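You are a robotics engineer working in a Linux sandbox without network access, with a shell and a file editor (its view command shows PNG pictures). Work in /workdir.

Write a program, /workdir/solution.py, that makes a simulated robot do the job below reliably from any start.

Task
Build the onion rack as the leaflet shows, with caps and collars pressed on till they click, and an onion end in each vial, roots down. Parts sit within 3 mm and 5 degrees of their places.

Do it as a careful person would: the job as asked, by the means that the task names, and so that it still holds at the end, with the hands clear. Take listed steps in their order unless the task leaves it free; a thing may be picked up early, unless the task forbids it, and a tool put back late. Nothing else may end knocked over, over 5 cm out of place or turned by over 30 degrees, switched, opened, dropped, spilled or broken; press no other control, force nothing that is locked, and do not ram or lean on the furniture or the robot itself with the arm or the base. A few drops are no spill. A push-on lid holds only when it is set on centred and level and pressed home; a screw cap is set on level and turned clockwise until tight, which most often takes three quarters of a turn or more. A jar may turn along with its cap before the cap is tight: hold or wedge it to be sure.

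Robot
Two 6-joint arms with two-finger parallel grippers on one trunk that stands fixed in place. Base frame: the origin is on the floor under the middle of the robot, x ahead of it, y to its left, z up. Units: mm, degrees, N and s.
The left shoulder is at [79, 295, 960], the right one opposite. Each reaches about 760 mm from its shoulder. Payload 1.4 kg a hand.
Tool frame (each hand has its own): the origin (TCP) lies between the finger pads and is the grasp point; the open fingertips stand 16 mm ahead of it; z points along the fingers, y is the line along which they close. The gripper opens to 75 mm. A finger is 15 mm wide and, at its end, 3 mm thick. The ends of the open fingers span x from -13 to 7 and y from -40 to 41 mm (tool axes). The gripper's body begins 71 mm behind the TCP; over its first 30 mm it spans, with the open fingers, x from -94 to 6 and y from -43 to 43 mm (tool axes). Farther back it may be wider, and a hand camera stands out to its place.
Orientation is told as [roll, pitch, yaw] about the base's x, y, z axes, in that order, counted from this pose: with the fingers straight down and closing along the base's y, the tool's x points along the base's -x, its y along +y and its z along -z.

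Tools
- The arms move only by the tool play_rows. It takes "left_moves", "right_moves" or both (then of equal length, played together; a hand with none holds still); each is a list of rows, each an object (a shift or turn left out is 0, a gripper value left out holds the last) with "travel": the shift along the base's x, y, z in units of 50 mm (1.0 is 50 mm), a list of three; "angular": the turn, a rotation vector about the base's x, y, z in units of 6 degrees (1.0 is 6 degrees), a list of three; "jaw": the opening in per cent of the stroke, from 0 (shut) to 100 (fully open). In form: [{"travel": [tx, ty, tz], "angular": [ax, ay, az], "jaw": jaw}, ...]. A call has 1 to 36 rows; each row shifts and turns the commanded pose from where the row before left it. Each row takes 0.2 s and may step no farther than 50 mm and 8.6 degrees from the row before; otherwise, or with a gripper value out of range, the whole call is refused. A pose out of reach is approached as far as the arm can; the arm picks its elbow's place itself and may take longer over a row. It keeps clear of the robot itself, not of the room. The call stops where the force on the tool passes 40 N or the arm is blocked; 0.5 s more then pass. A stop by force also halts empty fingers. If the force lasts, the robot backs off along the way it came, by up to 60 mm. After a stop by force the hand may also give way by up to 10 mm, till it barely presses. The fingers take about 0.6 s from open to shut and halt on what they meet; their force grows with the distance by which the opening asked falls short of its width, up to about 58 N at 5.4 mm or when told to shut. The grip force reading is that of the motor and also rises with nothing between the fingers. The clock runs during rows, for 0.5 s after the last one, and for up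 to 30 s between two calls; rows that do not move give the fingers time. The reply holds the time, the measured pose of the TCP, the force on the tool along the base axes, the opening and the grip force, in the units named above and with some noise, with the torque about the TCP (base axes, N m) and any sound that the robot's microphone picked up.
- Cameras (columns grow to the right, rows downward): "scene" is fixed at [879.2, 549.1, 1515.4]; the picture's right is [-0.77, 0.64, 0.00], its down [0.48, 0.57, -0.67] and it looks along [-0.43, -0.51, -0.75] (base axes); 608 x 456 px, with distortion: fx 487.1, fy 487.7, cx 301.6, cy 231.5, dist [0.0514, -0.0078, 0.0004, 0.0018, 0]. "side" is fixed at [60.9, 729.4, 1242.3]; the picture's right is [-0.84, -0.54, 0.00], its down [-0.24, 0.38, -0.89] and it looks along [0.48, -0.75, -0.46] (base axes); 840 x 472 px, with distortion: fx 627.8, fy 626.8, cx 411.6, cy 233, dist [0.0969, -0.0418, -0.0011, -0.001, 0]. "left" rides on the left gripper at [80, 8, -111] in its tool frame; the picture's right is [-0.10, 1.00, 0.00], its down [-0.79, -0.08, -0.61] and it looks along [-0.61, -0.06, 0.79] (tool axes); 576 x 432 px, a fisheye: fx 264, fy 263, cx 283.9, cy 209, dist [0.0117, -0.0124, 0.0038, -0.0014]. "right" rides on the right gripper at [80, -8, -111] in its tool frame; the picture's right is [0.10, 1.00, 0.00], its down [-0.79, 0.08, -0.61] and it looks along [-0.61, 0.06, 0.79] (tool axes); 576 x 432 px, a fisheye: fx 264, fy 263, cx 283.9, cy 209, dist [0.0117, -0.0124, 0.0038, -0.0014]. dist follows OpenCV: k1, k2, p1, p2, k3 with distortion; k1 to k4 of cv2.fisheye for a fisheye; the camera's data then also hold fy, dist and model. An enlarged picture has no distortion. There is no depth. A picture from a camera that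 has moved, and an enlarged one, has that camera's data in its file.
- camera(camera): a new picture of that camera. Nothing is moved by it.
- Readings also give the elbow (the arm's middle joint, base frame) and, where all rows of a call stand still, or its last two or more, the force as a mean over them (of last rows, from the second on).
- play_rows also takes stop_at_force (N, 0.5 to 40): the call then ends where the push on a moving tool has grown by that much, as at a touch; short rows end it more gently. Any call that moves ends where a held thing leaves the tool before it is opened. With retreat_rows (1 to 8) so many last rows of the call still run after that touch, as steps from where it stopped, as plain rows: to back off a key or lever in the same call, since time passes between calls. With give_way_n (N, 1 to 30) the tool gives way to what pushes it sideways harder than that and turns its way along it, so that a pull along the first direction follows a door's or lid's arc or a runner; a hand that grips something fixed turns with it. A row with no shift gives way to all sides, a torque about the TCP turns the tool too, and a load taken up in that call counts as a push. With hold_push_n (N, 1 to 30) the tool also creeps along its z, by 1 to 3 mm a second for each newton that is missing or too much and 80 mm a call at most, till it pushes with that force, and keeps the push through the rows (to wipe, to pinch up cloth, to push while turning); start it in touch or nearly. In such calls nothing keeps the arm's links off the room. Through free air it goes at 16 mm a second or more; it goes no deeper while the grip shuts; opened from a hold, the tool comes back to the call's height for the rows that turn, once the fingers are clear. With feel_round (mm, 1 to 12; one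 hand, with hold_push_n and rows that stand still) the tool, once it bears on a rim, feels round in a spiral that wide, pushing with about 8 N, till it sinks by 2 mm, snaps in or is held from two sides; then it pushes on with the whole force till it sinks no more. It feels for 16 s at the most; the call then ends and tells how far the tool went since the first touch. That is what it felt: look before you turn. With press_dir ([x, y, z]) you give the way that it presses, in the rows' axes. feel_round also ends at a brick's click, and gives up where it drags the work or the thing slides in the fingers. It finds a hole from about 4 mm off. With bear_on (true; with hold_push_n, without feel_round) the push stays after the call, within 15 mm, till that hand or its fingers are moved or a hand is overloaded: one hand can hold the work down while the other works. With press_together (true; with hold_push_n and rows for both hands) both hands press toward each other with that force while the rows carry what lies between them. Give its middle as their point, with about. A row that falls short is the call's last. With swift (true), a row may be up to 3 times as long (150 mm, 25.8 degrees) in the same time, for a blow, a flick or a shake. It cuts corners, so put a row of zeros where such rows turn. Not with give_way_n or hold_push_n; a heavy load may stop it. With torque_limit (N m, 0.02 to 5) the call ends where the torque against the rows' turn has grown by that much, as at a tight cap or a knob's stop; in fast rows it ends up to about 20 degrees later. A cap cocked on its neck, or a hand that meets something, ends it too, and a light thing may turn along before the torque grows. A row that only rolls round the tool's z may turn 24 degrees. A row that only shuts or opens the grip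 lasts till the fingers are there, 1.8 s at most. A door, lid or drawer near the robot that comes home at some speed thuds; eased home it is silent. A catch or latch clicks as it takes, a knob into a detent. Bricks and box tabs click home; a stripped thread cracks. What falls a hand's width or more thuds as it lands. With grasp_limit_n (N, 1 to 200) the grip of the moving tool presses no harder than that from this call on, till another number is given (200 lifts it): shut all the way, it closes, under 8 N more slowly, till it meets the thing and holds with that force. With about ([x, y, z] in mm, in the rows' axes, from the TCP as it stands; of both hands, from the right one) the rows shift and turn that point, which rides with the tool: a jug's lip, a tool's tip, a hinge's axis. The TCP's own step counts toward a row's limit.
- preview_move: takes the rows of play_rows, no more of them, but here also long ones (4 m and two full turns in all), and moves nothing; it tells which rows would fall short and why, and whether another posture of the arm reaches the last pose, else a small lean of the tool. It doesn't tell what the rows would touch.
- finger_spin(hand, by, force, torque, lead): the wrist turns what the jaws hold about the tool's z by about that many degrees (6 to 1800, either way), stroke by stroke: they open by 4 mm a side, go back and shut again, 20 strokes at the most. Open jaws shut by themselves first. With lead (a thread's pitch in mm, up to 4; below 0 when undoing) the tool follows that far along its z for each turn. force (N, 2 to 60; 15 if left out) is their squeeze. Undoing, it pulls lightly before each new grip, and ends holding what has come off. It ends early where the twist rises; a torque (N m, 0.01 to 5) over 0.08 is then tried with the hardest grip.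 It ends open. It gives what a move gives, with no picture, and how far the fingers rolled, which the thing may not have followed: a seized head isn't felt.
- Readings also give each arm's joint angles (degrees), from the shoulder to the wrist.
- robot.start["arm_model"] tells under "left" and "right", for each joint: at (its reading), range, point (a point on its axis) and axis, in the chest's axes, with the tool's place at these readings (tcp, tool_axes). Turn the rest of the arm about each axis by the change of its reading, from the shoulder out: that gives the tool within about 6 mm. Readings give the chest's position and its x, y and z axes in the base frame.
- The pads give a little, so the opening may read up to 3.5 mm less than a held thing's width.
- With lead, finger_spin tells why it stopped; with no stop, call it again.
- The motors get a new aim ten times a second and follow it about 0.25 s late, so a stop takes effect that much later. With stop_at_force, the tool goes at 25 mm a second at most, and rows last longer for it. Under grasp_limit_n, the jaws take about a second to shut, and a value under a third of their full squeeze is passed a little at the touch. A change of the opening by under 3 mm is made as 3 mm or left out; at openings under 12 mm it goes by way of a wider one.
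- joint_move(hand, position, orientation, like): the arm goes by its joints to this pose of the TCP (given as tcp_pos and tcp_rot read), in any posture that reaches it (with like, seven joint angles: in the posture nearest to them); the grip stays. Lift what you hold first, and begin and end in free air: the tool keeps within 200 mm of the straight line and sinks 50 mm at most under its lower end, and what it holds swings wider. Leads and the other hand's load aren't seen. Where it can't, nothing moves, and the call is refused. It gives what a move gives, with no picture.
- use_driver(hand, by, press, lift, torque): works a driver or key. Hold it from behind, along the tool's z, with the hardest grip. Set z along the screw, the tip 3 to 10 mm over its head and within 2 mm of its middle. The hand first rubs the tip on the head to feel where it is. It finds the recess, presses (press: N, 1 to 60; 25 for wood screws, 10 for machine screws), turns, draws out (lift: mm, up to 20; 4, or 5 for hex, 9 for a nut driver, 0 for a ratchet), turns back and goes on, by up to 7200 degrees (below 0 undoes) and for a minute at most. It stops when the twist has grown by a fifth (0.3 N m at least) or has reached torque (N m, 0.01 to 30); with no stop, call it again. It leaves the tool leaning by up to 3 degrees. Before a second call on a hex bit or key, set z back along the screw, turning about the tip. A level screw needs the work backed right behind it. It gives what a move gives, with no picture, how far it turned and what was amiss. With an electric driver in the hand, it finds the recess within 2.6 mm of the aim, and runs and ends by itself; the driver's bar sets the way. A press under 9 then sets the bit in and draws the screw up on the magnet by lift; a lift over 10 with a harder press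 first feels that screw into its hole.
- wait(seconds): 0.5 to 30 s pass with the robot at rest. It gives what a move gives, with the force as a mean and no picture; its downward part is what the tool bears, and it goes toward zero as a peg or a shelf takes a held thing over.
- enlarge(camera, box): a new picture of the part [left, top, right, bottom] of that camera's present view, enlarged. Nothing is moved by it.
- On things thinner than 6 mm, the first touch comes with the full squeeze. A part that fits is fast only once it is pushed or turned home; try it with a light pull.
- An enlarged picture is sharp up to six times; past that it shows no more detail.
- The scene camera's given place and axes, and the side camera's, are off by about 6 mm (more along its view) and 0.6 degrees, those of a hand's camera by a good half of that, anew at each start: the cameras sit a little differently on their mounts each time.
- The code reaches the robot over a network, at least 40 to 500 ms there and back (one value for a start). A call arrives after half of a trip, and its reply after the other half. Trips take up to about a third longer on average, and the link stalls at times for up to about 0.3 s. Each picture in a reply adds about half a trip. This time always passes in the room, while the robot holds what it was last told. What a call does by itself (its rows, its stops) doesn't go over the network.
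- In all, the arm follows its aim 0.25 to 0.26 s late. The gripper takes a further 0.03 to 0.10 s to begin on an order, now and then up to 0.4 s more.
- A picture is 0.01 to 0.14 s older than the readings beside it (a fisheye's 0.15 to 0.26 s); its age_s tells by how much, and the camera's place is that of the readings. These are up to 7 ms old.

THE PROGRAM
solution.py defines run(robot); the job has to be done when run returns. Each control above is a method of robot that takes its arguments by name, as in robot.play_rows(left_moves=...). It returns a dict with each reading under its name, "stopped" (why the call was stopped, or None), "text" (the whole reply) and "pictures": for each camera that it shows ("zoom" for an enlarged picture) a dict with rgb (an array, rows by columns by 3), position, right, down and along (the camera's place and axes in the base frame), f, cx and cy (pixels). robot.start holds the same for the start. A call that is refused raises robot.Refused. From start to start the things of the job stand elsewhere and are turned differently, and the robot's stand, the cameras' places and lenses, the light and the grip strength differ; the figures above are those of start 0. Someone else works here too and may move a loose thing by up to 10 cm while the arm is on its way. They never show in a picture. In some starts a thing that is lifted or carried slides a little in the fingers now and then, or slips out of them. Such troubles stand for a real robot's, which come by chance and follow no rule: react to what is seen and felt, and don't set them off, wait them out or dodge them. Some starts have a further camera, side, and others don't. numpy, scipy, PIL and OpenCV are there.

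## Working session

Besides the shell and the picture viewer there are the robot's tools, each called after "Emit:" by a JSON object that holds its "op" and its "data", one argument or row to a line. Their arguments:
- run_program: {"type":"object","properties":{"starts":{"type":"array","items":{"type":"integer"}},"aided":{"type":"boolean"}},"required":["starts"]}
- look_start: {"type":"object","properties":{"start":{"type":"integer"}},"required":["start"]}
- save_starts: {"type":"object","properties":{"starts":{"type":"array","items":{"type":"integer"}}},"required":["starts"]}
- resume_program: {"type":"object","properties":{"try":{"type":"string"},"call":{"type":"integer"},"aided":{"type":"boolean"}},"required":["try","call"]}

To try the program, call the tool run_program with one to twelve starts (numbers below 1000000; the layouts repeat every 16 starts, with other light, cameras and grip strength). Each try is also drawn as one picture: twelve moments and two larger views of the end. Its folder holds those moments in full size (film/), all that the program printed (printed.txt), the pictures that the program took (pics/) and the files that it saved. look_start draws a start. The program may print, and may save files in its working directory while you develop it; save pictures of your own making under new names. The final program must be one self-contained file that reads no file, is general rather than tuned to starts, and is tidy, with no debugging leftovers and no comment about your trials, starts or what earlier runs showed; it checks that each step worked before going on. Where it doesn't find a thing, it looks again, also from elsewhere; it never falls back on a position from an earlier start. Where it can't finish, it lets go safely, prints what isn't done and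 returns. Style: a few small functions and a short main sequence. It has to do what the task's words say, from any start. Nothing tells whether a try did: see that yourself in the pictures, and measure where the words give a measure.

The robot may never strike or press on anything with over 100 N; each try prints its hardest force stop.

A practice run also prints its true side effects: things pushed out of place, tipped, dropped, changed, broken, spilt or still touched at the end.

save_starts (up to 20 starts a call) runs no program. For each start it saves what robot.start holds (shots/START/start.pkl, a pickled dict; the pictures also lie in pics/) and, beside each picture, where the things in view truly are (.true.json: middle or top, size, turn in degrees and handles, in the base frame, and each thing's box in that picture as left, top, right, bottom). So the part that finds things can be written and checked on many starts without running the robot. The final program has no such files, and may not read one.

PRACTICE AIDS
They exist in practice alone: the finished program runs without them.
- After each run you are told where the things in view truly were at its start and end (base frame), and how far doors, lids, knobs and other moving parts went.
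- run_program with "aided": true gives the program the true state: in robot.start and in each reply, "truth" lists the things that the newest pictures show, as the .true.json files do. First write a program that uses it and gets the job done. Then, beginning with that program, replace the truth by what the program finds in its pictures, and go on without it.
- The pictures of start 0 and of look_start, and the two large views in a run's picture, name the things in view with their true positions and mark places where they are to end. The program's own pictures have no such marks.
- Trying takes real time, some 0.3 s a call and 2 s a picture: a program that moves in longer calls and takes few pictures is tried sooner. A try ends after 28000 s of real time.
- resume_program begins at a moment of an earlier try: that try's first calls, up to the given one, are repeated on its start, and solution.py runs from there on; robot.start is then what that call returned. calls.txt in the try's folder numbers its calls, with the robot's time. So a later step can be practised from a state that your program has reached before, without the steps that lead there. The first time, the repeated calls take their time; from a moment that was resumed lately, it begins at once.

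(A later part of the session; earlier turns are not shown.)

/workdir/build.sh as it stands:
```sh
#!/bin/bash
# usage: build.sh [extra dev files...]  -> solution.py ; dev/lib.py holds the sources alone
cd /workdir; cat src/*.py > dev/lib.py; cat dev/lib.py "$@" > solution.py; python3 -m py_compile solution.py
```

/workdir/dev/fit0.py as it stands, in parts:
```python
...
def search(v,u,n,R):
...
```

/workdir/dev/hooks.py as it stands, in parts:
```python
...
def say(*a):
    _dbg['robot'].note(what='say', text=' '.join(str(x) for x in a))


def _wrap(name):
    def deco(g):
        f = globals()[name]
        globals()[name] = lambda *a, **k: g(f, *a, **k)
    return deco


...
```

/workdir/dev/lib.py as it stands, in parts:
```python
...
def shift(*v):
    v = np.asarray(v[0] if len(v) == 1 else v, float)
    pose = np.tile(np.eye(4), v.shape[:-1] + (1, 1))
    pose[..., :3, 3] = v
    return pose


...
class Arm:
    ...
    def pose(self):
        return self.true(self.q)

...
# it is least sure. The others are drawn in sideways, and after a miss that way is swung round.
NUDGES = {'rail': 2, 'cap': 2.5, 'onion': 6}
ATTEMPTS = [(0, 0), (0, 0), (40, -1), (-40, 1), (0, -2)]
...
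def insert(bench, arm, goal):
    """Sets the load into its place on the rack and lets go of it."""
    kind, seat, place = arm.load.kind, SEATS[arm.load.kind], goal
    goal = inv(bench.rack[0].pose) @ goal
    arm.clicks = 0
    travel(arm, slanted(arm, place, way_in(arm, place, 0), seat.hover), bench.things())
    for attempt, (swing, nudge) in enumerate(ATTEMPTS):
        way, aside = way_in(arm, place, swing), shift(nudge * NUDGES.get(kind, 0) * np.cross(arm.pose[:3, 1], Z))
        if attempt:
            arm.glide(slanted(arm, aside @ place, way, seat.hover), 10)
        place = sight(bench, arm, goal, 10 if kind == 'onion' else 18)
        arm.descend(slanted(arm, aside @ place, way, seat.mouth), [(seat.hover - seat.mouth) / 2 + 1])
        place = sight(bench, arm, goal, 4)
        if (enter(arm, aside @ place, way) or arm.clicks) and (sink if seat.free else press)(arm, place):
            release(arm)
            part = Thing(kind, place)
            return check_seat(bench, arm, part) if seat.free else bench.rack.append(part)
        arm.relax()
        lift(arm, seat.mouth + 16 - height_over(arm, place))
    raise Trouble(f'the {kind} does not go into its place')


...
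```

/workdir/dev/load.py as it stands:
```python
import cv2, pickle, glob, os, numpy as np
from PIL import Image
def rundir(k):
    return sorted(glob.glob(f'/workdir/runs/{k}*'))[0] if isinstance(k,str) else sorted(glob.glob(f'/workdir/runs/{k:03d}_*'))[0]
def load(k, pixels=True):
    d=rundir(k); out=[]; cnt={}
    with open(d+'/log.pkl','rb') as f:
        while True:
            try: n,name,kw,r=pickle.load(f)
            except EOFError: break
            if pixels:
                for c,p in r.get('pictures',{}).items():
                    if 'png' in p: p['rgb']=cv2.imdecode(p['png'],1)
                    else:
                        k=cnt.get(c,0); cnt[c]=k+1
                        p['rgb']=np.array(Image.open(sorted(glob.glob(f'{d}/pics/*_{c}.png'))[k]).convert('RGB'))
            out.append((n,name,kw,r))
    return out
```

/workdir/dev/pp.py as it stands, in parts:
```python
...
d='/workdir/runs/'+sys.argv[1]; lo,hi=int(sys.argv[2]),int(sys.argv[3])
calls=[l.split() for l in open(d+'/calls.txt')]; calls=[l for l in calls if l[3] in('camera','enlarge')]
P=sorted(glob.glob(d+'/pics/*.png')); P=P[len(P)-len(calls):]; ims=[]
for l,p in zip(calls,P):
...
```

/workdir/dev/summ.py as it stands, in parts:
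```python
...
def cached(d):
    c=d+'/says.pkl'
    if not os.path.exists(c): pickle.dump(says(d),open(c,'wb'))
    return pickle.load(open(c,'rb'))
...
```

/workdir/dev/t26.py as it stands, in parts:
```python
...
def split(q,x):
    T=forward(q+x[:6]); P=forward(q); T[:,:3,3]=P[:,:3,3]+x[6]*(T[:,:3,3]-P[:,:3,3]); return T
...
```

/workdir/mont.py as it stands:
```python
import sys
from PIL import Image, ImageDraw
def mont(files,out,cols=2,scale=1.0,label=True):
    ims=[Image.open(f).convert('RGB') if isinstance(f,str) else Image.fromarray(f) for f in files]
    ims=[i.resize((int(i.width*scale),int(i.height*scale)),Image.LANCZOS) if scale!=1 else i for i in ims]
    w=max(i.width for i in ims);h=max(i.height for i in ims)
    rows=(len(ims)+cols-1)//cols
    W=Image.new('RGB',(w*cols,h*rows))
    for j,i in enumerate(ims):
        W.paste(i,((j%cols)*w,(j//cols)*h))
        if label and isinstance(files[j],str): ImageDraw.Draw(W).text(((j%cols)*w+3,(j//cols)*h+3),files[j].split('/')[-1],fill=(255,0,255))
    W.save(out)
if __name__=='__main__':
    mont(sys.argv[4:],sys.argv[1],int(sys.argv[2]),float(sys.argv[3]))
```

View /tmp/m1.png

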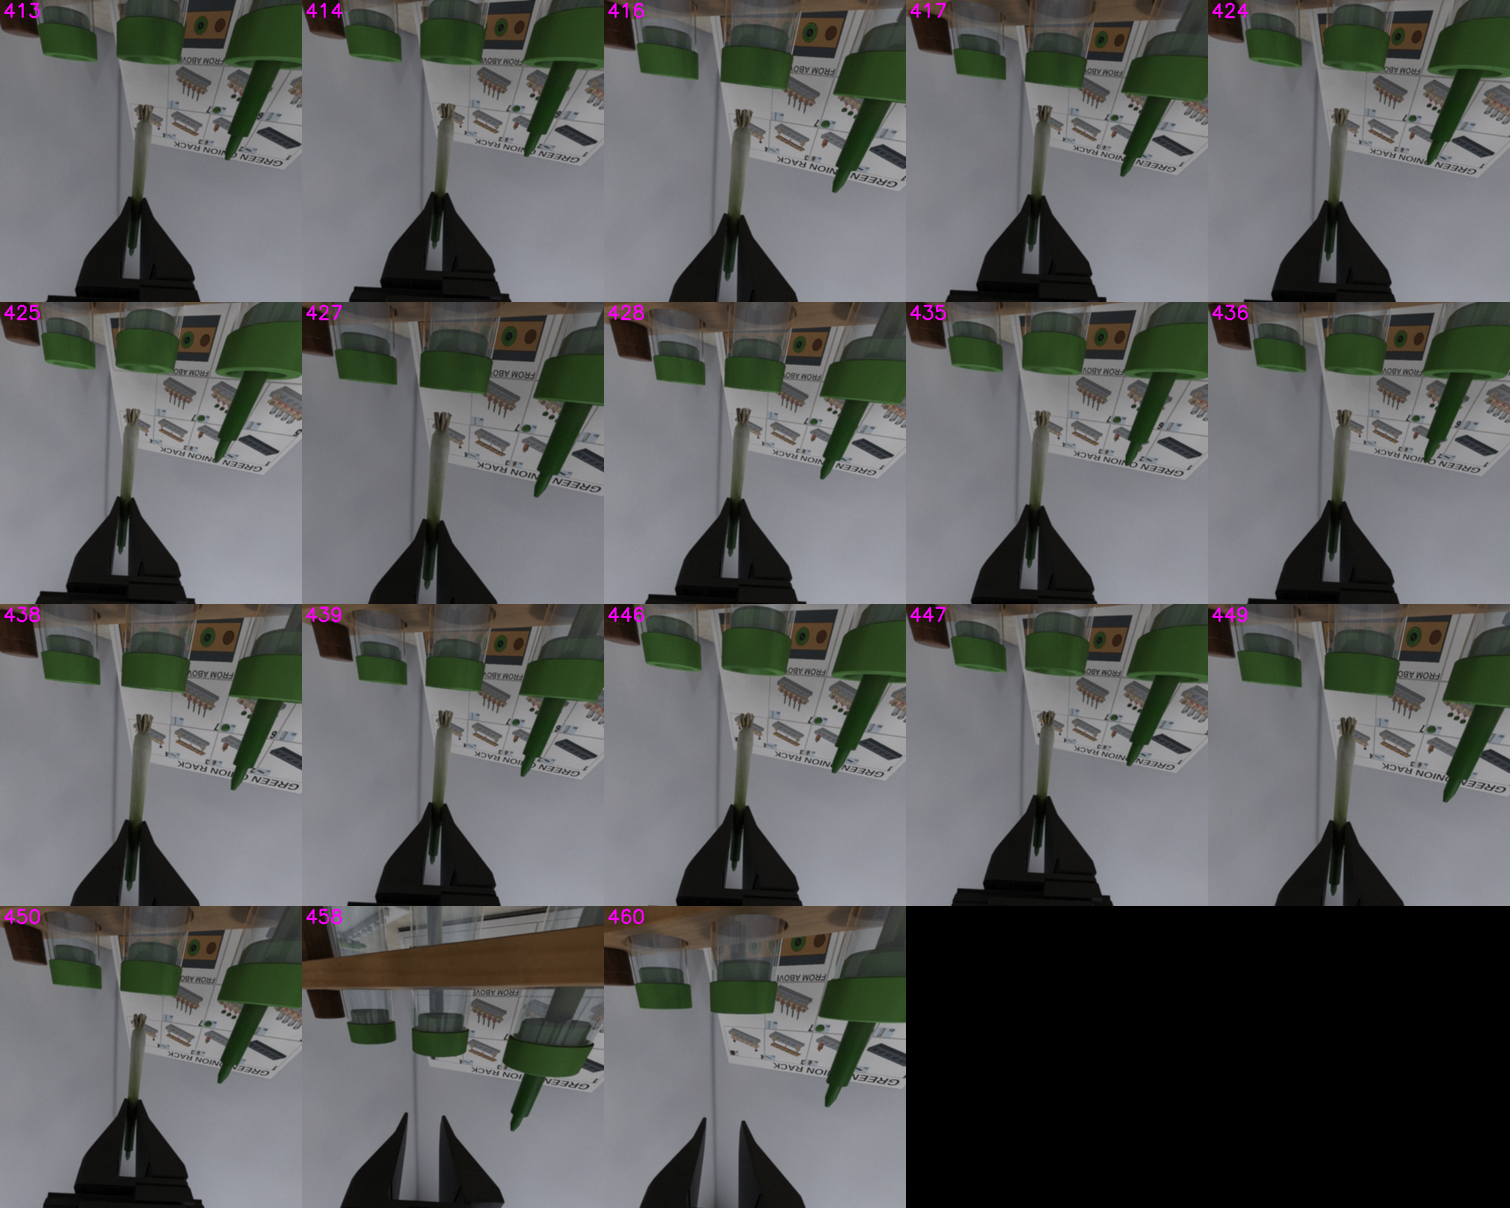

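```bash
cd /workdir/dev && export OMP_NUM_THREADS=1 OPENBLAS_NUM_THREADS=1 && cat hooks.py && cat logger.py && cat t92.py && ls ../runs | cut -d_ -f1 | uniq -c | tail -14 | tr '\n' ' ' && ls ../runs/044_start306/pics | sed -n '1,12p' | tr '\n' ' ' && df -h /workdir | tail -1
```

```text
# ---- development hooks
import time as _time
np.set_printoptions(precision=1, suppress=True, linewidth=200)
KINDS = {'slate base': 'base', 'square post': 'post', 'vial rail': 'rail', 'growing vial': 'vial', 'green onion end': 'onion', 'post cap': 'cap', 'vial collar': 'collar'}
_dbg = dict(robot=None, quiet=True, bench=None)


def say(*a):
    _dbg['robot'].note(what='say', text=' '.join(str(x) for x in a))


def _wrap(name):
    def deco(g):
        f = globals()[name]
        globals()[name] = lambda *a, **k: g(f, *a, **k)
    return deco


@_wrap('refit')
def _(f, view, things, others, pivot, spread, reach, turns=(0,), least=0.0):
    before = [(t.kind, t.pose, t.solids) for t in things]
    share = f(view, things, others, pivot, spread, reach, turns, least)
    move = things[0].pose @ inv(before[0][1])
    _dbg['robot'].note(what='align', pose=view.pose, things=before, others=[(t.kind, t.pose, t.solids) for t in others],
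                       pivot=pivot, spread=spread, reach=reach, move=move, share=share, pic=view.number, tool=view.tool, gap=view.gap)
    _dbg['last'] = share, gap_between(pivot, move @ pivot); _dbg.setdefault('shares', []).append(share)
    return share


_view = Arm.view
def _numbered(self, picture):
    view = _view(self, picture); view.number = self.robot.n; view.tool = view.pose @ inv(self.mount); view.gap = self.gap
    return view
Arm.view = _numbered


def _true(arm, kind, near):
    T = [t for t in arm.reply.get('truth', []) if KINDS.get(t['name']) == kind]
    B = [t for t in arm.reply.get('truth', []) if t['name'] == 'slate base']
    if B: _dbg['B'] = B[0]
    if not T or 'B' not in _dbg or not _dbg['bench'].rack: return None
    base = _dbg['bench'].rack[0].pose
    B = shift(*_dbg['B']['centre'][:2], 740) @ turn('z', _dbg['B']['yaw'])
    if B[:3, 0] @ base[:3, 0] < 0: B = B @ turn('z', 180)
    W = base @ inv(B)
    t = min(T, key=lambda t: norm(carry(W, [t['centre']])[0] - near))
    d = carry(W, [t['centre']])[0] - near
    return (d, t['tilt']) if norm(d) < 150 else None


@_wrap('calibrate')
def _(f, arm, base):
    base, views = f(arm, base)
    _dbg['robot'].note(what='cal', side=arm.side, zero=arm.zero, flex=arm.flex, mount=arm.mount, foot=arm.foot, base=base, offset=arm.offset)
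    say('CAL', arm.side, 'zero', arm.zero, 'offset', gap_between(np.eye(4), arm.offset), 'foot', gap_between(arm.shoulder, arm.foot), 'shares', np.round(_dbg.pop('bases', []), 2).tolist())
    return base, views


@_wrap('fit_base')
def _(f, *a):
    r = f(*a); _dbg.setdefault('bases', []).append(r[0]); return r


@_wrap('take_stock')
def _(f, bench, views, *a):
    t0 = _time.process_time(); f(bench, views, *a)
    _dbg['robot'].note(what='stock', views=[(v.number, v.pose, v.tool, v.gap) for v in views], things=[(t.kind, t.pose, t.solids) for t in bench.things()], table=(bench.table.pose, bench.table.solids), rack=len(bench.rack))
    say('STOCK %.0fs' % (_time.process_time() - t0), 'base', bench.rack[0].middle, np.round(_dbg.pop('bases', []), 2).tolist(), 'rack', len(bench.rack), *['%s%s' % (t.kind, t.middle.astype(int)[:2].tolist()) for t in bench.loose])


@_wrap('plan')
def _(f, bench, kind):
    t0 = _time.process_time(); part, m, final = f(bench, kind)
    pitch = lambda p: -np.degrees(np.arctan2(p[2, 0], -p[2, 2]))
    say('PLAN', kind, m.arm.side, 'final' if final else 'relay', part.middle.astype(int), '->', m.goal[:3, 3].astype(int), 'cost %.1f pitch %.0f>%.0f' % (m.cost, pitch(part.pose @ m.grasp), pitch(m.goal @ m.grasp)),
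        'hold', m.grasp[:3, 3], 't=%.0f cpu %.0f' % (m.arm.reply['clock'], _time.process_time() - t0))
    return part, m, final


@_wrap('pick')
def _(f, bench, arm, part, grasp):
    before = part.middle; f(bench, arm, part, grasp)
    say('  picked: moved', part.middle - before, 'share %.2f' % _dbg['last'][0], 'gap', arm.gap, 'load', gap_between(inv(grasp), arm.load.pose)[:3], 'true', _true(arm, part.kind, arm.held.middle))


@_wrap('look_at_load')
def _(f, arm, view, others):
    before = arm.load.pose; _dbg['shares'] = []; r = f(arm, view, others); _dbg['load'] = max(_dbg['shares']), gap_between(before, arm.load.pose); return r


@_wrap('sight')
def _(f, bench, arm, goal, reach):
    try:
        return f(bench, arm, goal, reach)
    finally:
        say('  sight load %.2f' % _dbg['load'][0], _dbg['load'][1], 'rack %.2f' % _dbg['last'][0], _dbg['last'][1][:3], 'tilt %.0f' % tilt_of(arm.held.pose), 'true', _true(arm, arm.load.kind, arm.held.middle))


def _traced(name):
    @_wrap(name)
    def _(f, arm, goal, *a):
        r = f(arm, goal, *a)
        say('  ', name, r, 'h %.1f' % height_over(arm, goal), gap_between(goal, arm.held.pose), 'F', arm.reply[arm.side + '_ft_force'], 'gap', arm.gap, 'clicks', arm.clicks,
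            'true', _true(arm, arm.load.kind, Thing(arm.load.kind, goal).middle))
        return r


for _n in ('enter', 'sink', 'press'):
    _traced(_n)


@_wrap('check_seat')
def _(f, bench, arm, part):
    n = arm.robot.n
    try:
        f(bench, arm, part)
    finally:
        say('  CHECK', part.kind, '%.2f' % _dbg['last'][0], _dbg['last'][1], 'true', _true(arm, part.kind, part.middle), 'calls', arm.robot.n - n, 'ok' if part in bench.rack else 'REJECTED')


@_wrap('set_down')
def _(f, bench, arm, goal):
    f(bench, arm, goal); part = bench.loose[-1]; say('  set down', part.kind, 'load %.2f' % _dbg['load'][0], _dbg['load'][1], 'true', _true(arm, part.kind, part.middle))


_init = Trouble.__init__
def _trouble(self, text):
    _init(self, text)
    if text != 'out of sight': say('TROUBLE', text)
Trouble.__init__ = _trouble

_Bench = Bench.__init__
def _bench(self, robot):
    _Bench(self, robot); _dbg['bench'] = self
Bench.__init__ = _bench


@_wrap('run')
def _(f, robot):
    _dbg['robot'] = Logged(robot); f(_dbg['robot'])


@_wrap('stands_true')
def _(f, bench, arm, onion):
    _dbg['shares'] = []; r = f(bench, arm, onion); y = arm.pose[:3, 1]; t = _true(arm, 'onion', onion.middle); d = _dbg['last'][1]
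    say('  TRUE?', arm.side[0], int(r), 'x %.0f' % (inv(bench.rack[0].pose) @ onion.pose)[0, 3], 'pitch %.0f' % (180 - tilt_of(arm.pose)), 'shares %.2f %.2f' % tuple(_dbg['shares']), 'off %.1f lean %.1f' % (d[:3] @ y, np.cross(d[3:], Z) @ y),
        'true off %.1f (%.1f) tilt %d' % (t[0] @ y, norm(t[0][:2]), t[1]) if t else '')
    return r
import cv2, pickle as _pk, time as _tm
class Logged:
    """Development wrapper: keeps every call and reply (without pixels)."""
    def __init__(s, robot):
        s._r = robot; s.start = robot.start; s.Refused = robot.Refused; s.n = 0
        s._f = open('log.pkl', 'wb'); s._put('start', {}, robot.start)
    def _put(s, name, kw, r):
        r = dict(r); r['pictures'] = {c: {**{k: v for k, v in p.items() if k != 'rgb'}, 'png': cv2.imencode('.png', p['rgb'])[1]} for c, p in r.get('pictures', {}).items()}
        _pk.dump((s.n, name, kw, r), s._f); s._f.flush()
    def note(s, **kw):
        _pk.dump((s.n, 'note', kw, {}), s._f); s._f.flush()
    def __getattr__(s, name):
        def call(**kw):
            s.n += 1
            r = getattr(s._r, name)(**kw); s._put(name, kw, r); return r
        return call
"""outcome of each planned move by kind and hold"""
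from summ import *
import numpy as np, collections
R={}
for d in sorted(glob.glob('/workdir/runs/0[2-9]*')):
    k=int(d.split('/')[-1][:3])
    if not os.path.exists(d+'/log.pkl') or not (k in (22,23,27,28,29,32,35,39) or k>=42): continue
    cur=None
    for n,t in cached(d):
        if t.startswith('PLAN'):
            w=t.split(); h=np.array(re.search(r'hold \[(.*?)\]',t).group(1).split(),float)
            cur=['']; R.setdefault((w[1],w[3],'peg' if w[1]=='post' and h[2]>68 else ''),[]).append(cur)
        elif cur is None: continue
        elif 'TROUBLE' in t: cur[0]+='S' if 'slipped' in t else 'R' if 'cannot be put' in t else 'L' if 'not where' in t else 'N' if 'does not go' in t else 'M' if 'close properly' in t else 'T'; cur=None
        elif 'enter False' in t: cur[0]+='e'
        elif 'sink False' in t: cur[0]+='s'
        elif 'press False' in t: cur[0]+='p'
        elif 'REJECTED' in t: cur[0]+='X'
for k in sorted(R): print(k,len(R[k]),dict(collections.Counter(x[0] or 'ok' for x in R[k]).most_common()))
      3 031      12 032       8 033      12 034       6 035       1 036       1 037       1 038      12 039       1 040      12 041      12 042      12 043      12 044 000_left.json 000_left.png 000_right.json 000_right.png 000_scene.json 000_scene.png 000_side.json 000_side.png 003_zoom.json 003_zoom.png 004_left.json 004_left.png /dev/vda        252G   25G   57G  31% /
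```

```bash
cd /workdir/dev && export OMP_NUM_THREADS=1 OPENBLAS_NUM_THREADS=1 && timeout 500 python3 t92.py | cut -c1-260; cat summ.py | head -30
```

```text
('cap', 'final', '') 219 {'ok': 186, 'e': 18, 'L': 9, 'ee': 3, 'T': 2, 'eeeeN': 1}
('cap', 'relay', '') 9 {'ok': 9}
('collar', 'final', '') 412 {'ok': 353, 'e': 37, 'ee': 10, 'L': 6, 'eeee': 3, 'T': 1, 'eee': 1, 'eeeeeN': 1}
('onion', 'final', '') 413 {'ok': 395, 'T': 6, 'L': 4, 'e': 3, 'S': 3, 'ee': 1, 'M': 1}
('onion', 'relay', '') 122 {'ok': 115, 'L': 3, 'S': 2, 'M': 2}
('post', 'final', '') 218 {'ok': 207, 'e': 7, 'T': 3, 'eeeR': 1}
('post', 'final', 'peg') 11 {'ok': 7, 'eeeeeN': 2, 'S': 1, 'e': 1}
('post', 'relay', '') 3 {'ok': 2, 'L': 1}
('rail', 'final', '') 150 {'ok': 98, 'M': 16, 'R': 15, 'e': 7, 'S': 7, 'T': 3, 'eeeeeN': 2, 'XT': 1, 'eR': 1}
('vial', 'final', '') 440 {'ok': 395, 'L': 23, 's': 10, 'e': 4, 'M': 3, 'T': 2, 'ses': 1, 'S': 1, 'sL': 1}
"""summ.py RUN [-all]: one line per move; only the moves that needed a retry unless -all"""
import sys,re,glob,pickle,os
def says(d):
    out=[]
    with open(d+'/log.pkl','rb') as f:
        while True:
            try: n,name,kw,r=pickle.load(f)
            except Exception: break
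            if name=='note' and kw.get('what')=='say': out.append((n,kw['text']))
            elif name=='play_rows' and (r['stopped'] or 'short by' in r['text']): out.append((n,'STOP '+str(r['stopped'] or 'short')[:60]))
    return out
def cached(d):
    c=d+'/says.pkl'
    if not os.path.exists(c): pickle.dump(says(d),open(c,'wb'))
    return pickle.load(open(c,'rb'))
def true(t):
    m=re.search(r'true \(array\(\[(.*?)\]\), (\d+)',t)
    return '(%s;%s)'%(','.join('%.0f'%float(x) for x in m.group(1).split(',')),m.group(2)) if m else '()'
if __name__=='__main__':
  for d in sorted(glob.glob('/workdir/runs/%s*'%sys.argv[1])):
    print('==',d[-7:]); lines=[]
    for n,t in cached(d):
        w=t.split()
        if w[0]=='PLAN': lines.append('%d %s %s%s p%s'%(n,w[1],w[2][0],'' if w[3]=='final' else '*',re.search(r'pitch (\S+)',t).group(1)))
        elif not lines: continue
        elif w[0]=='picked:': lines[-1]+=' pk%s g%s'%(re.search(r'share 0?(\S+)',t).group(1),re.search(r'gap (\d+)',t).group(1))
        elif w[0]=='sight': last=' s%s/%s%s'%(w[2].lstrip('0'),re.search(r'rack 0?(\S+)',t).group(1),true(t)); lines[-1]=re.sub(r' s\S+$','',lines[-1])+last
        elif w[0] in('enter','sink','press'):
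            if w[1]=='False': lines[-1]+=' %s!%s'%(w[0][0].upper(),w[3])
            else: lines[-1]+=' '+w[0][0].upper()
```

```bash
cd /workdir/dev && export OMP_NUM_THREADS=1 OPENBLAS_NUM_THREADS=1 && awk '$1>372 && $1<413 {printf "%s:%s:%s ", $1,$2,substr($4,1,1)}' ../runs/044_start306/calls.txt | fold -w 200; echo; cat > /tmp/pq.py <<'E'
import sys; sys.path.insert(0,'/workdir/dev')
from dbg import *
import glob
d='/workdir/runs/'+sys.argv[1]; want=[int(x) for x in sys.argv[2].split(',')]
calls=[l.split() for l in open(d+'/calls.txt')]; calls=[l for l in calls if l[3] in('camera','enlarge')]
P=sorted(glob.glob(d+'/pics/*.png')); P=P[len(P)-len(calls):]; ims=[]
for l,p in zip(calls,P):
    if int(l[0]) in want:
        im=cv2.imread(p)[...,::-1].copy(); im=np.clip(im*1.5,0,255).astype(np.uint8); im=cv2.resize(im,(int(im.shape[1]*500/im.shape[0]),500)); cv2.putText(im,l[0],(4,24),0,.9,(255,0,255),2); ims.append(im)
mont(ims,'/tmp/m1.png',int(sys.argv[3]),float(sys.argv[4]))
E
cp /tmp/pq.py pq.py; cat ../runs/044_start306/pics/413_zoom.json
```

```text
373:741.4:e 374:743.2:p 375:744.5:p 376:746.7:p 377:750.6:p 378:751.6:p 379:752.9:p 380:755.1:p 381:755.2:e 382:763.8:p 383:763.9:e 384:766.1:p 385:766.2:e 386:768.0:p 387:769.4:p 388:771.7:p 389:773.
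7:p 390:781.0:p 391:781.1:e 392:781.3:e 393:783.5:p 394:783.6:e 395:783.9:e 396:785.7:p 397:787.0:p 398:789.2:p 399:793.1:p 400:794.1:p 401:795.4:p 402:797.7:p 403:797.8:e 404:805.6:p 405:805.7:e 406:
807.5:p 407:807.6:e 408:809.6:p 409:811.1:p 410:813.1:p 411:815.2:p 412:822.6:p 
{"position": [351.0, -15.6, 863.8], "right": [0.4123, 0.9068, -0.088], "down": [-0.5176, 0.3127, 0.7964], "along": [0.7497, -0.2829, 0.5982], "f": 310.1, "cx": 241.9, "cy": 409.2, "age_s": 0.247}
```

```bash
cd /workdir/dev && export OMP_NUM_THREADS=1 OPENBLAS_NUM_THREADS=1 && python3 pq.py 044_start306 385,391,394,407,413,416,449,520 4 0.8
```

```text
(no output)
```

View /tmp/m1.png

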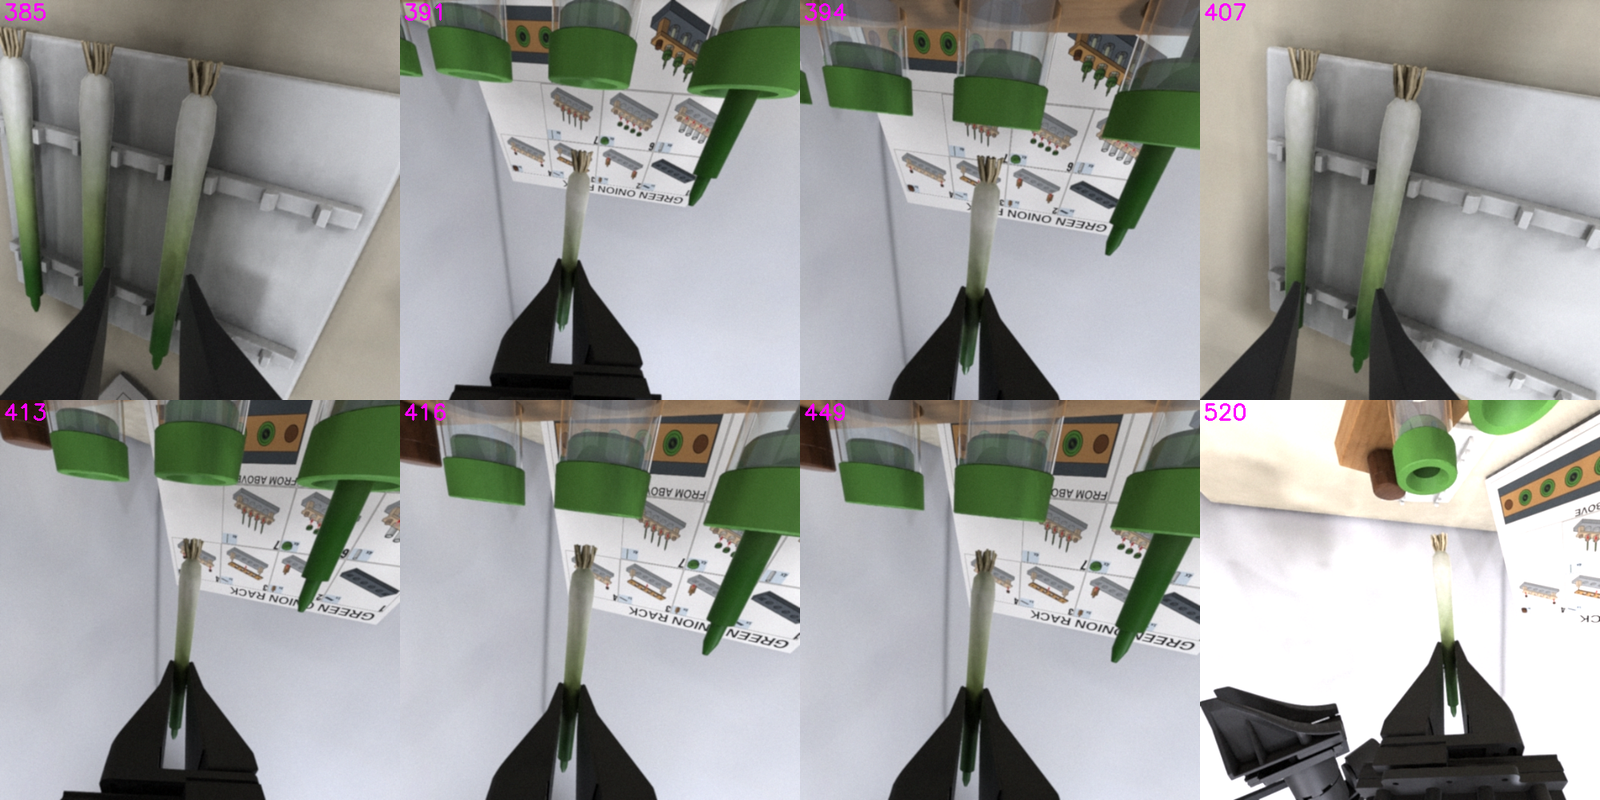

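```bash
cd /workdir/dev && export OMP_NUM_THREADS=1 OPENBLAS_NUM_THREADS=1 && cat > t93.py <<'E'
"""true tilt of held onions at the first sight"""
from summ import *
import numpy as np, collections
R=[]
for d in sorted(glob.glob('/workdir/runs/0[2-9]*')):
    k=int(d.split('/')[-1][:3])
    if not os.path.exists(d+'/log.pkl') or not (k in (22,23,27,28,29,32,35,39) or k>=42): continue
    cur=None
    for n,t in cached(d):
        if t.startswith('PLAN'):
            w=t.split(); cur=None
            if w[1]=='onion' and w[3]=='final':
                cur=dict(key=d.split('/')[-1],n=n,pitch=re.search(r'pitch (\S+)',t).group(1),tilts=[],ev='',hold=re.search(r'hold \[(.*?)\]',t).group(1)); R.append(cur)
        elif cur is None: continue
        elif 'picked' in t: cur['gap']=float(re.search(r'gap (\S+)',t).group(1)); cur['load']=re.search(r'load \[(.*?)\]',t).group(1)
        elif 'sight' in t:
            m=re.search(r'true \(array\(\[(.*?)\]\), (\d+)',t)
            if m: cur['tilts'].append(int(m.group(2))); cur.setdefault('d',m.group(1))
        elif 'enter False' in t: cur['ev']+='e'
        elif 'TROUBLE' in t: cur['ev']+='T'; cur=None
print(sorted(collections.Counter(r['tilts'][1] for r in R if len(r['tilts'])>1).items()))
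for r in R:
    if r['tilts'] and (r['ev'] or abs(r['tilts'][0]-90)>4): print(r['key'],r['n'],r['pitch'],r['tilts'],r['ev'],r.get('gap'),'load',r.get('load'),'d',r['d'])
E
python3 t93.py | cut -c1-200 | head -50
```

```text
[(0, 141), (1, 250), (2, 7), (3, 2), (4, 1), (6, 2)]
022_start49 364 -18>72 [0, 0]  9.9 load -1.6  0.   1.2 d  1.2, -1.1, -1. 
022_start49 386 -15>75 [1, 1]  9.9 load -1.3  0.   0.3 d  0.4,  0.6, -1.1
022_start49 408 -15>75 [1, 0]  9.9 load 1.4 0.  0.8 d  1.1,  0.6, -0.9
022_start49 430 -15>75 [1, 0]  10.1 load 0.9 0.  2.7 d -0.2, -2.3, -0.4
022_start50 327 0>90 [1, 1]  9.8 load 1.3 0.  1.9 d  0.3, -0.9,  0. 
022_start50 398 -18>72 [0, 1]  9.8 load -0.5  0.   1.2 d -0.2, -0.7, -0.1
022_start50 422 0>90 [2, 2, 8, 8] e 9.6 load 2.6 0.  1.9 d -10.8,  10.3,   1.2
022_start50 476 -15>75 [0, 1]  9.8 load -1.2  0.   1.1 d -1.8,  0.6,  0.5
022_start51 368 -18>72 [0, 1]  10.0 load -1.2  0.   1.8 d -1. ,  0.8, -1.1
022_start51 409 -18>72 [1, 1]  10.0 load -0.5  0.   0.8 d -0.5,  2.8, -0.6
022_start51 450 -18>72 [0, 0]  10.0 load 1.9 0.  2.1 d -1.4,  2. , -1. 
022_start51 491 -18>72 [0, 1]  10.0 load -1.   0.   0.7 d -1. ,  0.1, -2. 
022_start52 337 -3>87 [1, 1]  10.1 load 2.9 0.  0.4 d  1.3, -0.4, -1.4
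022_start52 359 -3>87 [1, 0]  10.1 load -1.8  0.  -0.2 d  5.2, -1.6, -1.7
022_start52 381 -3>87 [1, 1]  10.1 load -0.2  0.   0.2 d  1.9, -0.5, -0.9
022_start52 403 -6>84 [3, 1]  10.1 load 1.1 0.  5.3 d -4.9,  3.2, -1.1
022_start53 486 -18>72 [1, 1]  10.1 load 0.  0.  0.7 d -0.1,  0.4, -1.9
022_start53 525 -18>72 [0, 0]  10.1 load -0.1  0.   0.  d -0.2, -1.6, -1.4
022_start53 563 -18>72 [0, 0]  9.8 load -0.   0.   0.9 d  0.6, -0.5, -1.3
022_start53 602 -18>72 [0, 1]  10.2 load 0.9 0.  0.5 d -1.4,  2.3, -1.2
022_start54 327 -6>84 [0, 0]  10.4 load -0.8  0.  -1.7 d  0.4, -0.5,  0.8
022_start54 349 -6>84 [1, 1]  10.1 load 1.1 0.  0.7 d  1.2, -0.7, -0.2
022_start54 371 -3>87 [1, 0]  10.1 load -1.6  0.   2.5 d  1.1, -1.3, -0.2
022_start54 393 -3>87 [1, 1]  10.1 load -0.1  0.   3.7 d  3.1, -1.5,  0.6
022_start55 366 3>93 [1, 0]  10.1 load -0.   0.   3.3 d -0.5,  1.5, -1.7
022_start55 439 3>93 [1, 0]  9.9 load 0.5 0.  2.6 d  0. , -0.7, -1.3
022_start55 461 3>93 [1, 1]  9.9 load -0.4  0.   2.4 d -3.1, -0.2, -1.2
022_start55 499 -18>72 [2, 1]  9.9 load -0.1  0.   0.6 d -1.4, -0.6, -1. 
022_start56 347 -15>75 [0, 0]  9.8 load 2.4 0.  0.3 d  1.7,  0.9, -1.3
022_start56 386 -18>72 [0, 1]  10.2 load -1.4  0.   1.3 d -3.5,  1. , -1. 
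022_start56 427 -18>72 [1, 1]  10.2 load 1.2 0.  1.6 d -1.7,  0.6, -0.4
022_start56 468 -18>72 [0, 1]  10.1 load 0.2 0.  1.  d -0.9, -1.3,  0.3
022_start57 324 -9>81 [0, 1]  9.8 load 2.  0.  0.7 d -1.5,  1.9,  0.4
022_start57 346 -6>84 [1, 0]  9.8 load -0.7  0.  -0.1 d -7.3, -3.5,  1.8
022_start57 368 -6>84 [1, 1]  9.9 load -1.2  0.  -0.7 d 0.9, 0.7, 0.1
022_start57 390 -6>84 [1, 1]  9.9 load -0.8  0.  -1.2 d -0.4, -2.5,  0.9
022_start61 377 -18>72 [0, 1]  10.4 load -1.6  0.   1.2 d  0.6,  1.9, -1. 
022_start61 456 -18>72 [0, 1]  10.2 load -2.1  0.   3.  d -0. ,  3. , -0.3
022_start61 498 -18>72 [0, 1]  10.2 load -0.9  0.   1.  d  0.6,  0.9, -1.1
022_start61 539 -18>72 [1, 1]  10.2 load -1.9  0.   0.8 d  2.5,  2.3, -1.7
022_start63 347 -3>87 [1, 1]  9.8 load 0.9 0.  1.  d  4. ,  1.4, -0.5
022_start63 370 -3>87 [0, 0] T 9.8 load 1.3 0.  3.2 d  7.1, -1.1,  0.3
022_start63 420 -0>90 [1, 1]  9.8 load -2.2  0.   0.7 d -1.7,  2.8,  0.4
022_start63 459 -18>72 [0, 1] T 10.1 load -0.1  0.   0.8 d -1.2, -0.6, -1.3
023_start66 370 -0>90 [1, 1]  10.4 load -2.1  0.   1.4 d  1.9, -0.5, -1.1
023_start66 392 -0>90 [2, 1]  9.6 load 0.4 0.  0.4 d  1.3, -1.1, -1.1
023_start66 414 0>90 [1, 1]  9.6 load -1.7  0.   3.9 d -0.1, -1.1, -1.1
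023_start66 453 -18>72 [0, 1]  10.0 load 1.  0.  0.7 d  0.3, -0. , -0.6
023_start67 426 -18>72 [1, 1]  10.1 load 2.2 0.  1.8 d -1.2,  1.5, -0.9Traceback (most recent call last):
  File "/workdir/dev/t93.py", line 23, in <module>
    if r['tilts'] and (r['ev'] or abs(r['tilts'][0]-90)>4): print(r['key'],r['n'],r['pitch'],r['tilts'],r['ev'],r.get('gap'),'load',r.get('load'),'d',r['d'])
                                                            ~~~~~^^^^^^^^^^^^^^^^^^^^^^^^^^^^^^^^^^^^^^^^^^^^^^^^^^^^^^^^^^^^^^^^^^^^^^^^^^^^^^^^^^^^^^^^^^^^
BrokenPipeError: [Errno 32] Broken pipe
```

```bash
cd /workdir/dev && export OMP_NUM_THREADS=1 OPENBLAS_NUM_THREADS=1 && python3 - <<'E'
s=open('t93.py').read()
s=s.replace("cur.setdefault('d',m.group(1))","cur.setdefault('ds',[]).append(float(np.hypot(*np.array(m.group(1).split(','),float)[:2]))); cur.setdefault('rack',[]).append(re.search(r'rack (\\S+)',t).group(1))")
s=s[:s.index('for r in R:\n    if r[')]+'''
for lo,hi in (60,78),(78,86),(86,100):
    D=np.array([r['ds'][1] for r in R if len(r['tilts'])>1 and lo<=abs(int(r['pitch'].split('>')[1]))<hi]); print(lo,hi,len(D),np.percentile(D,[50,90,97,100]).round(1))
for r in R:
    if len(r['tilts'])>1 and ('e' in r['ev'] or r['tilts'][1]>2 or r['ds'][1]>6): print(r['key'],r['n'],r['pitch'],r['tilts'],r['ev'],r.get('gap'),'d',np.round(r['ds'],1),r['rack'])
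'''
open('t93.py','w').write(s)
E
python3 t93.py | cut -c1-200 | head -50
```

```text
[(0, 141), (1, 250), (2, 7), (3, 2), (4, 1), (6, 2)]
60 78 159 [1.1 2.2 2.6 3.3]
78 86 110 [1.2 2.7 3.6 6.3]
86 100 134 [ 1.5  3.4  4.5 15.3]
022_start50 422 0>90 [2, 2, 8, 8] e 9.6 d [14.9 15.3 16.9 15.1] ['0.84', '0.47', '0.41', '0.42']
023_start78 469 -6>84 [6, 6]  10.1 d [1.7 2.5] ['0.66', '0.64']
029_start119 367 3>93 [3, 3, 3, 2, 3, 3] ee 10.0 d [4.8 4.4 4.7 4.  4.1 4. ] ['0.65', '0.72', '0.61', '0.68', '0.64', '0.68']
032_start132 412 -3>87 [2, 2, 2, 2] e 10.1 d [4.4 3.6 2.9 2.4] ['0.58', '0.57', '0.64', '0.58']
035_start181 527 -18>72 [7, 6, 4, 5] e 10.2 d [3.  2.8 2.6 1.9] ['0.51', '0.53', '0.53', '0.55']
039_start178 397 -0>90 [1, 1]  9.2 d [6.4 6. ] ['0.57', '0.66']
039_start183 428 -0>90 [0, 0]  10.5 d [7.7 6.7] ['0.54', '0.65']
039_start185 331 -9>81 [1, 1]  10.4 d [4.5 6.3] ['0.65', '0.58']
042_start226 440 -18>72 [5, 4]  10.3 d [0.9 0.8] ['0.59', '0.63']
043_start241 336 -18>72 [3, 3]  10.4 d [2.6 1.3] ['0.62', '0.67']
```

```bash
cd /workdir/dev && export OMP_NUM_THREADS=1 OPENBLAS_NUM_THREADS=1 && for s in 311 305; do echo == $s; awk '{c=substr($4,1,1); if(c=="c"&&NR>60&&NR-last>6) printf "\n%s: ", $1; if(c=="c") last=NR; } END{print ""}' ../runs/044_start$s/calls.txt | tr '\n' ' '; echo; done; grep -v "^[0-9]* [0-9.]* s [a-z_]*$" ../runs/044_start305/calls.txt | head
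```

```text
== 311
 105:  123:  448:  487:  
== 305
 106:  124:  299:  
```

```bash
cd /workdir/dev && export OMP_NUM_THREADS=1 OPENBLAS_NUM_THREADS=1 && awk '$1>432 && $1<490 {printf "%s:%s:%s ", $1,$2,substr($4,1,1)}' ../runs/044_start311/calls.txt | fold -w 200; echo;  awk '$1>285 && $1<345 {printf "%s:%s:%s ", $1,$2,substr($4,1,1)}' ../runs/044_start305/calls.txt | fold -w 200
```

```text
433:937.5:p 434:938.9:p 435:941.3:p 436:941.6:e 437:949.6:p 438:949.9:e 439:952.6:p 440:952.9:e 441:954.7:p 442:956.4:p 443:958.1:p 444:959.7:p 445:962.5:p 446:967.6:p 447:971.8:p 448:972.1:c 449:976.
4:p 450:976.7:c 451:979.5:p 452:979.9:c 453:983.5:p 454:983.7:c 455:987.5:p 456:991.8:p 457:992.1:c 458:996.3:p 459:996.6:c 460:999.5:p 461:999.8:c 462:1003.4:p 463:1003.7:c 464:1007.1:p 465:1007.4:c 
466:1010.4:p 467:1010.7:c 468:1013.7:p 469:1014.1:c 470:1016.9:p 471:1017.2:c 472:1021.2:p 473:1021.5:c 474:1024.7:p 475:1025.0:c 476:1040.2:p 477:1040.5:e 478:1043.0:p 479:1043.3:e 480:1045.3:p 481:1
047.1:p 482:1048.7:p 483:1050.7:p 484:1053.7:p 485:1058.9:p 486:1063.4:p 487:1063.7:c 488:1067.5:p 489:1067.8:c 
286:639.7:p 287:644.6:p 288:646.9:p 289:649.2:p 290:651.2:p 291:652.6:p 292:654.1:p 293:656.6:p 294:662.9:p 295:666.6:p 296:666.9:e 297:670.8:p 298:675.1:p 299:675.6:c 300:679.6:p 301:680.0:c 302:682.
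9:p 303:683.2:c 304:686.9:p 305:687.2:c 306:691.1:p 307:695.4:p 308:695.7:c 309:699.7:p 310:700.1:c 311:703.0:p 312:703.3:c 313:707.0:p 314:707.4:c 315:711.9:p 316:712.3:c 317:717.6:p 318:718.0:c 319:
733.8:p 320:737.3:p 321:741.8:p 322:742.3:c 323:746.2:p 324:746.6:c 325:749.4:p 326:749.9:c 327:753.6:p 328:754.1:c 329:758.0:p 330:762.7:p 331:763.1:c 332:767.1:p 333:767.5:c 334:770.4:p 335:770.7:c 
336:774.3:p 337:774.7:c 338:779.2:p 339:779.7:c 340:782.9:p 341:783.3:c 342:786.9:p 343:787.3:c 344:803.5:p 
```

```bash
cd /workdir/dev && export OMP_NUM_THREADS=1 OPENBLAS_NUM_THREADS=1 && python3 pq.py 044_start311 438,440,477,479 4 0.7 && cp /tmp/m1.png /tmp/m2.png && for n in 438 440 477 479; do cat ../runs/044_start311/pics/${n}_zoom.json | cut -c1-150; echo; done; for n in 296 299 301 303 305 308 310 312 314 316 318 322; do echo -n "$n "; cat ../runs/044_start305/pics/${n}_*.json | cut -c1-130; echo; done
```

```text
{"position": [377.2, 53.3, 805.1], "right": [-0.231, 0.9546, -0.1883], "down": [-0.59, 0.0165, 0.8072], "along": [0.7737, 0.2977, 0.5594], "f": 335.0,

{"position": [357.5, 13.0, 843.7], "right": [0.3269, 0.925, -0.1937], "down": [-0.5474, 0.3524, 0.7591], "along": [0.7705, -0.142, 0.6215], "f": 361.0


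296 
299 
301 {"position": [326.8, -131.9, 959.3], "right": [-0.6833, 0.7267, -0.0711], "down": [0.2222, 0.2997, 0.9278], "along": [0.6955, 0.61

303 {"position": [330.4, -133.6, 945.9], "right": [-0.6764, 0.7316, -0.0852], "down": [0.2158, 0.3076, 0.9267], "along": [0.7042, 0.60

305 
308 
310 
312 
314 
316 
318 
322 cat: ../runs/044_start311/pics/438_zoom.json: No such file or directory
cat: ../runs/044_start311/pics/479_zoom.json: No such file or directory
cat: '../runs/044_start305/pics/296_*.json': No such file or directory
cat: '../runs/044_start305/pics/299_*.json': No such file or directory
cat: '../runs/044_start305/pics/305_*.json': No such file or directory
cat: '../runs/044_start305/pics/308_*.json': No such file or directory
cat: '../runs/044_start305/pics/310_*.json': No such file or directory
cat: '../runs/044_start305/pics/312_*.json': No such file or directory
cat: '../runs/044_start305/pics/314_*.json': No such file or directory
cat: '../runs/044_start305/pics/316_*.json': No such file or directory
cat: '../runs/044_start305/pics/318_*.json': No such file or directory
cat: '../runs/044_start305/pics/322_*.json': No such file or directory
```

View /tmp/m2.png

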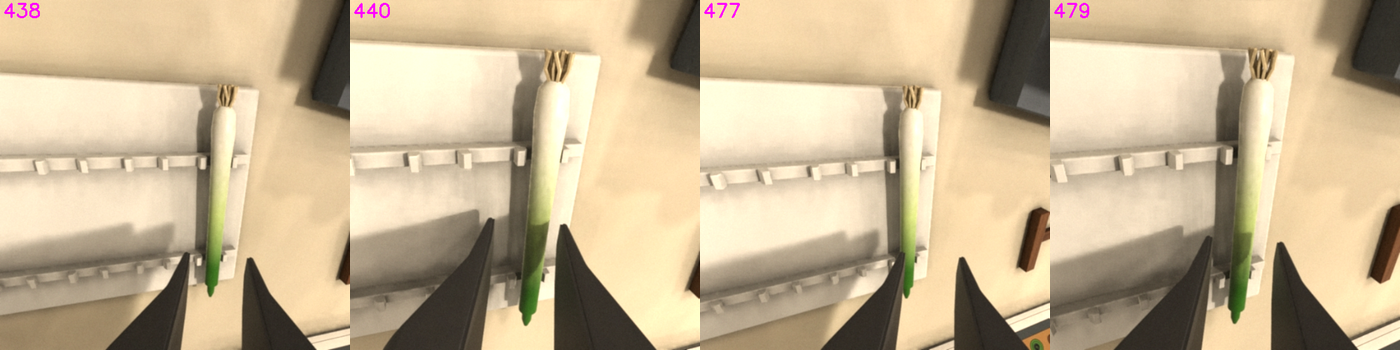

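```bash
cd /workdir && python3 - <<'E'
p='src/8_handle.py'; s=open(p).read()
s=s.replace("NUDGES = {'rail': 2, 'cap': 2.5, 'onion': 6}","NUDGES = {'rail': 2, 'cap': 2.5, 'onion': 0}")
old='''    """Sets the load into its place on the rack and lets go of it."""'''
new='''    """Sets the load into its place on the rack and lets go of it. An onion gets one attempt for each grip, since a miss
    may swing it in the fingers unseen."""'''
assert old in s; s=s.replace(old,new)
old="in enumerate(ATTEMPTS):"
assert old in s; s=s.replace(old,"in enumerate(ATTEMPTS[:1] if kind == 'onion' else ATTEMPTS):")
open(p,'w').write(s)
E
cat > dev/exp_miss.py <<'E'


_miss = dict(n=0)
@_wrap('enter')
def _(f, arm, goal, way):
    if arm.load.kind == 'onion':
        _miss['n'] += 1
        if _miss['n'] == 2:
            sign = 1 if int(abs(goal[0, 3])) % 2 else -1
            say('FORCED MISS', sign)
            goal = shift(sign * 11 * np.cross(arm.pose[:3, 1], Z)) @ goal
    return f(arm, goal, way)
E
./build.sh dev/logger.py dev/hooks.py dev/exp_miss.py && awk 'length>120' dev/lib.py | wc -l
```

```text
0
```

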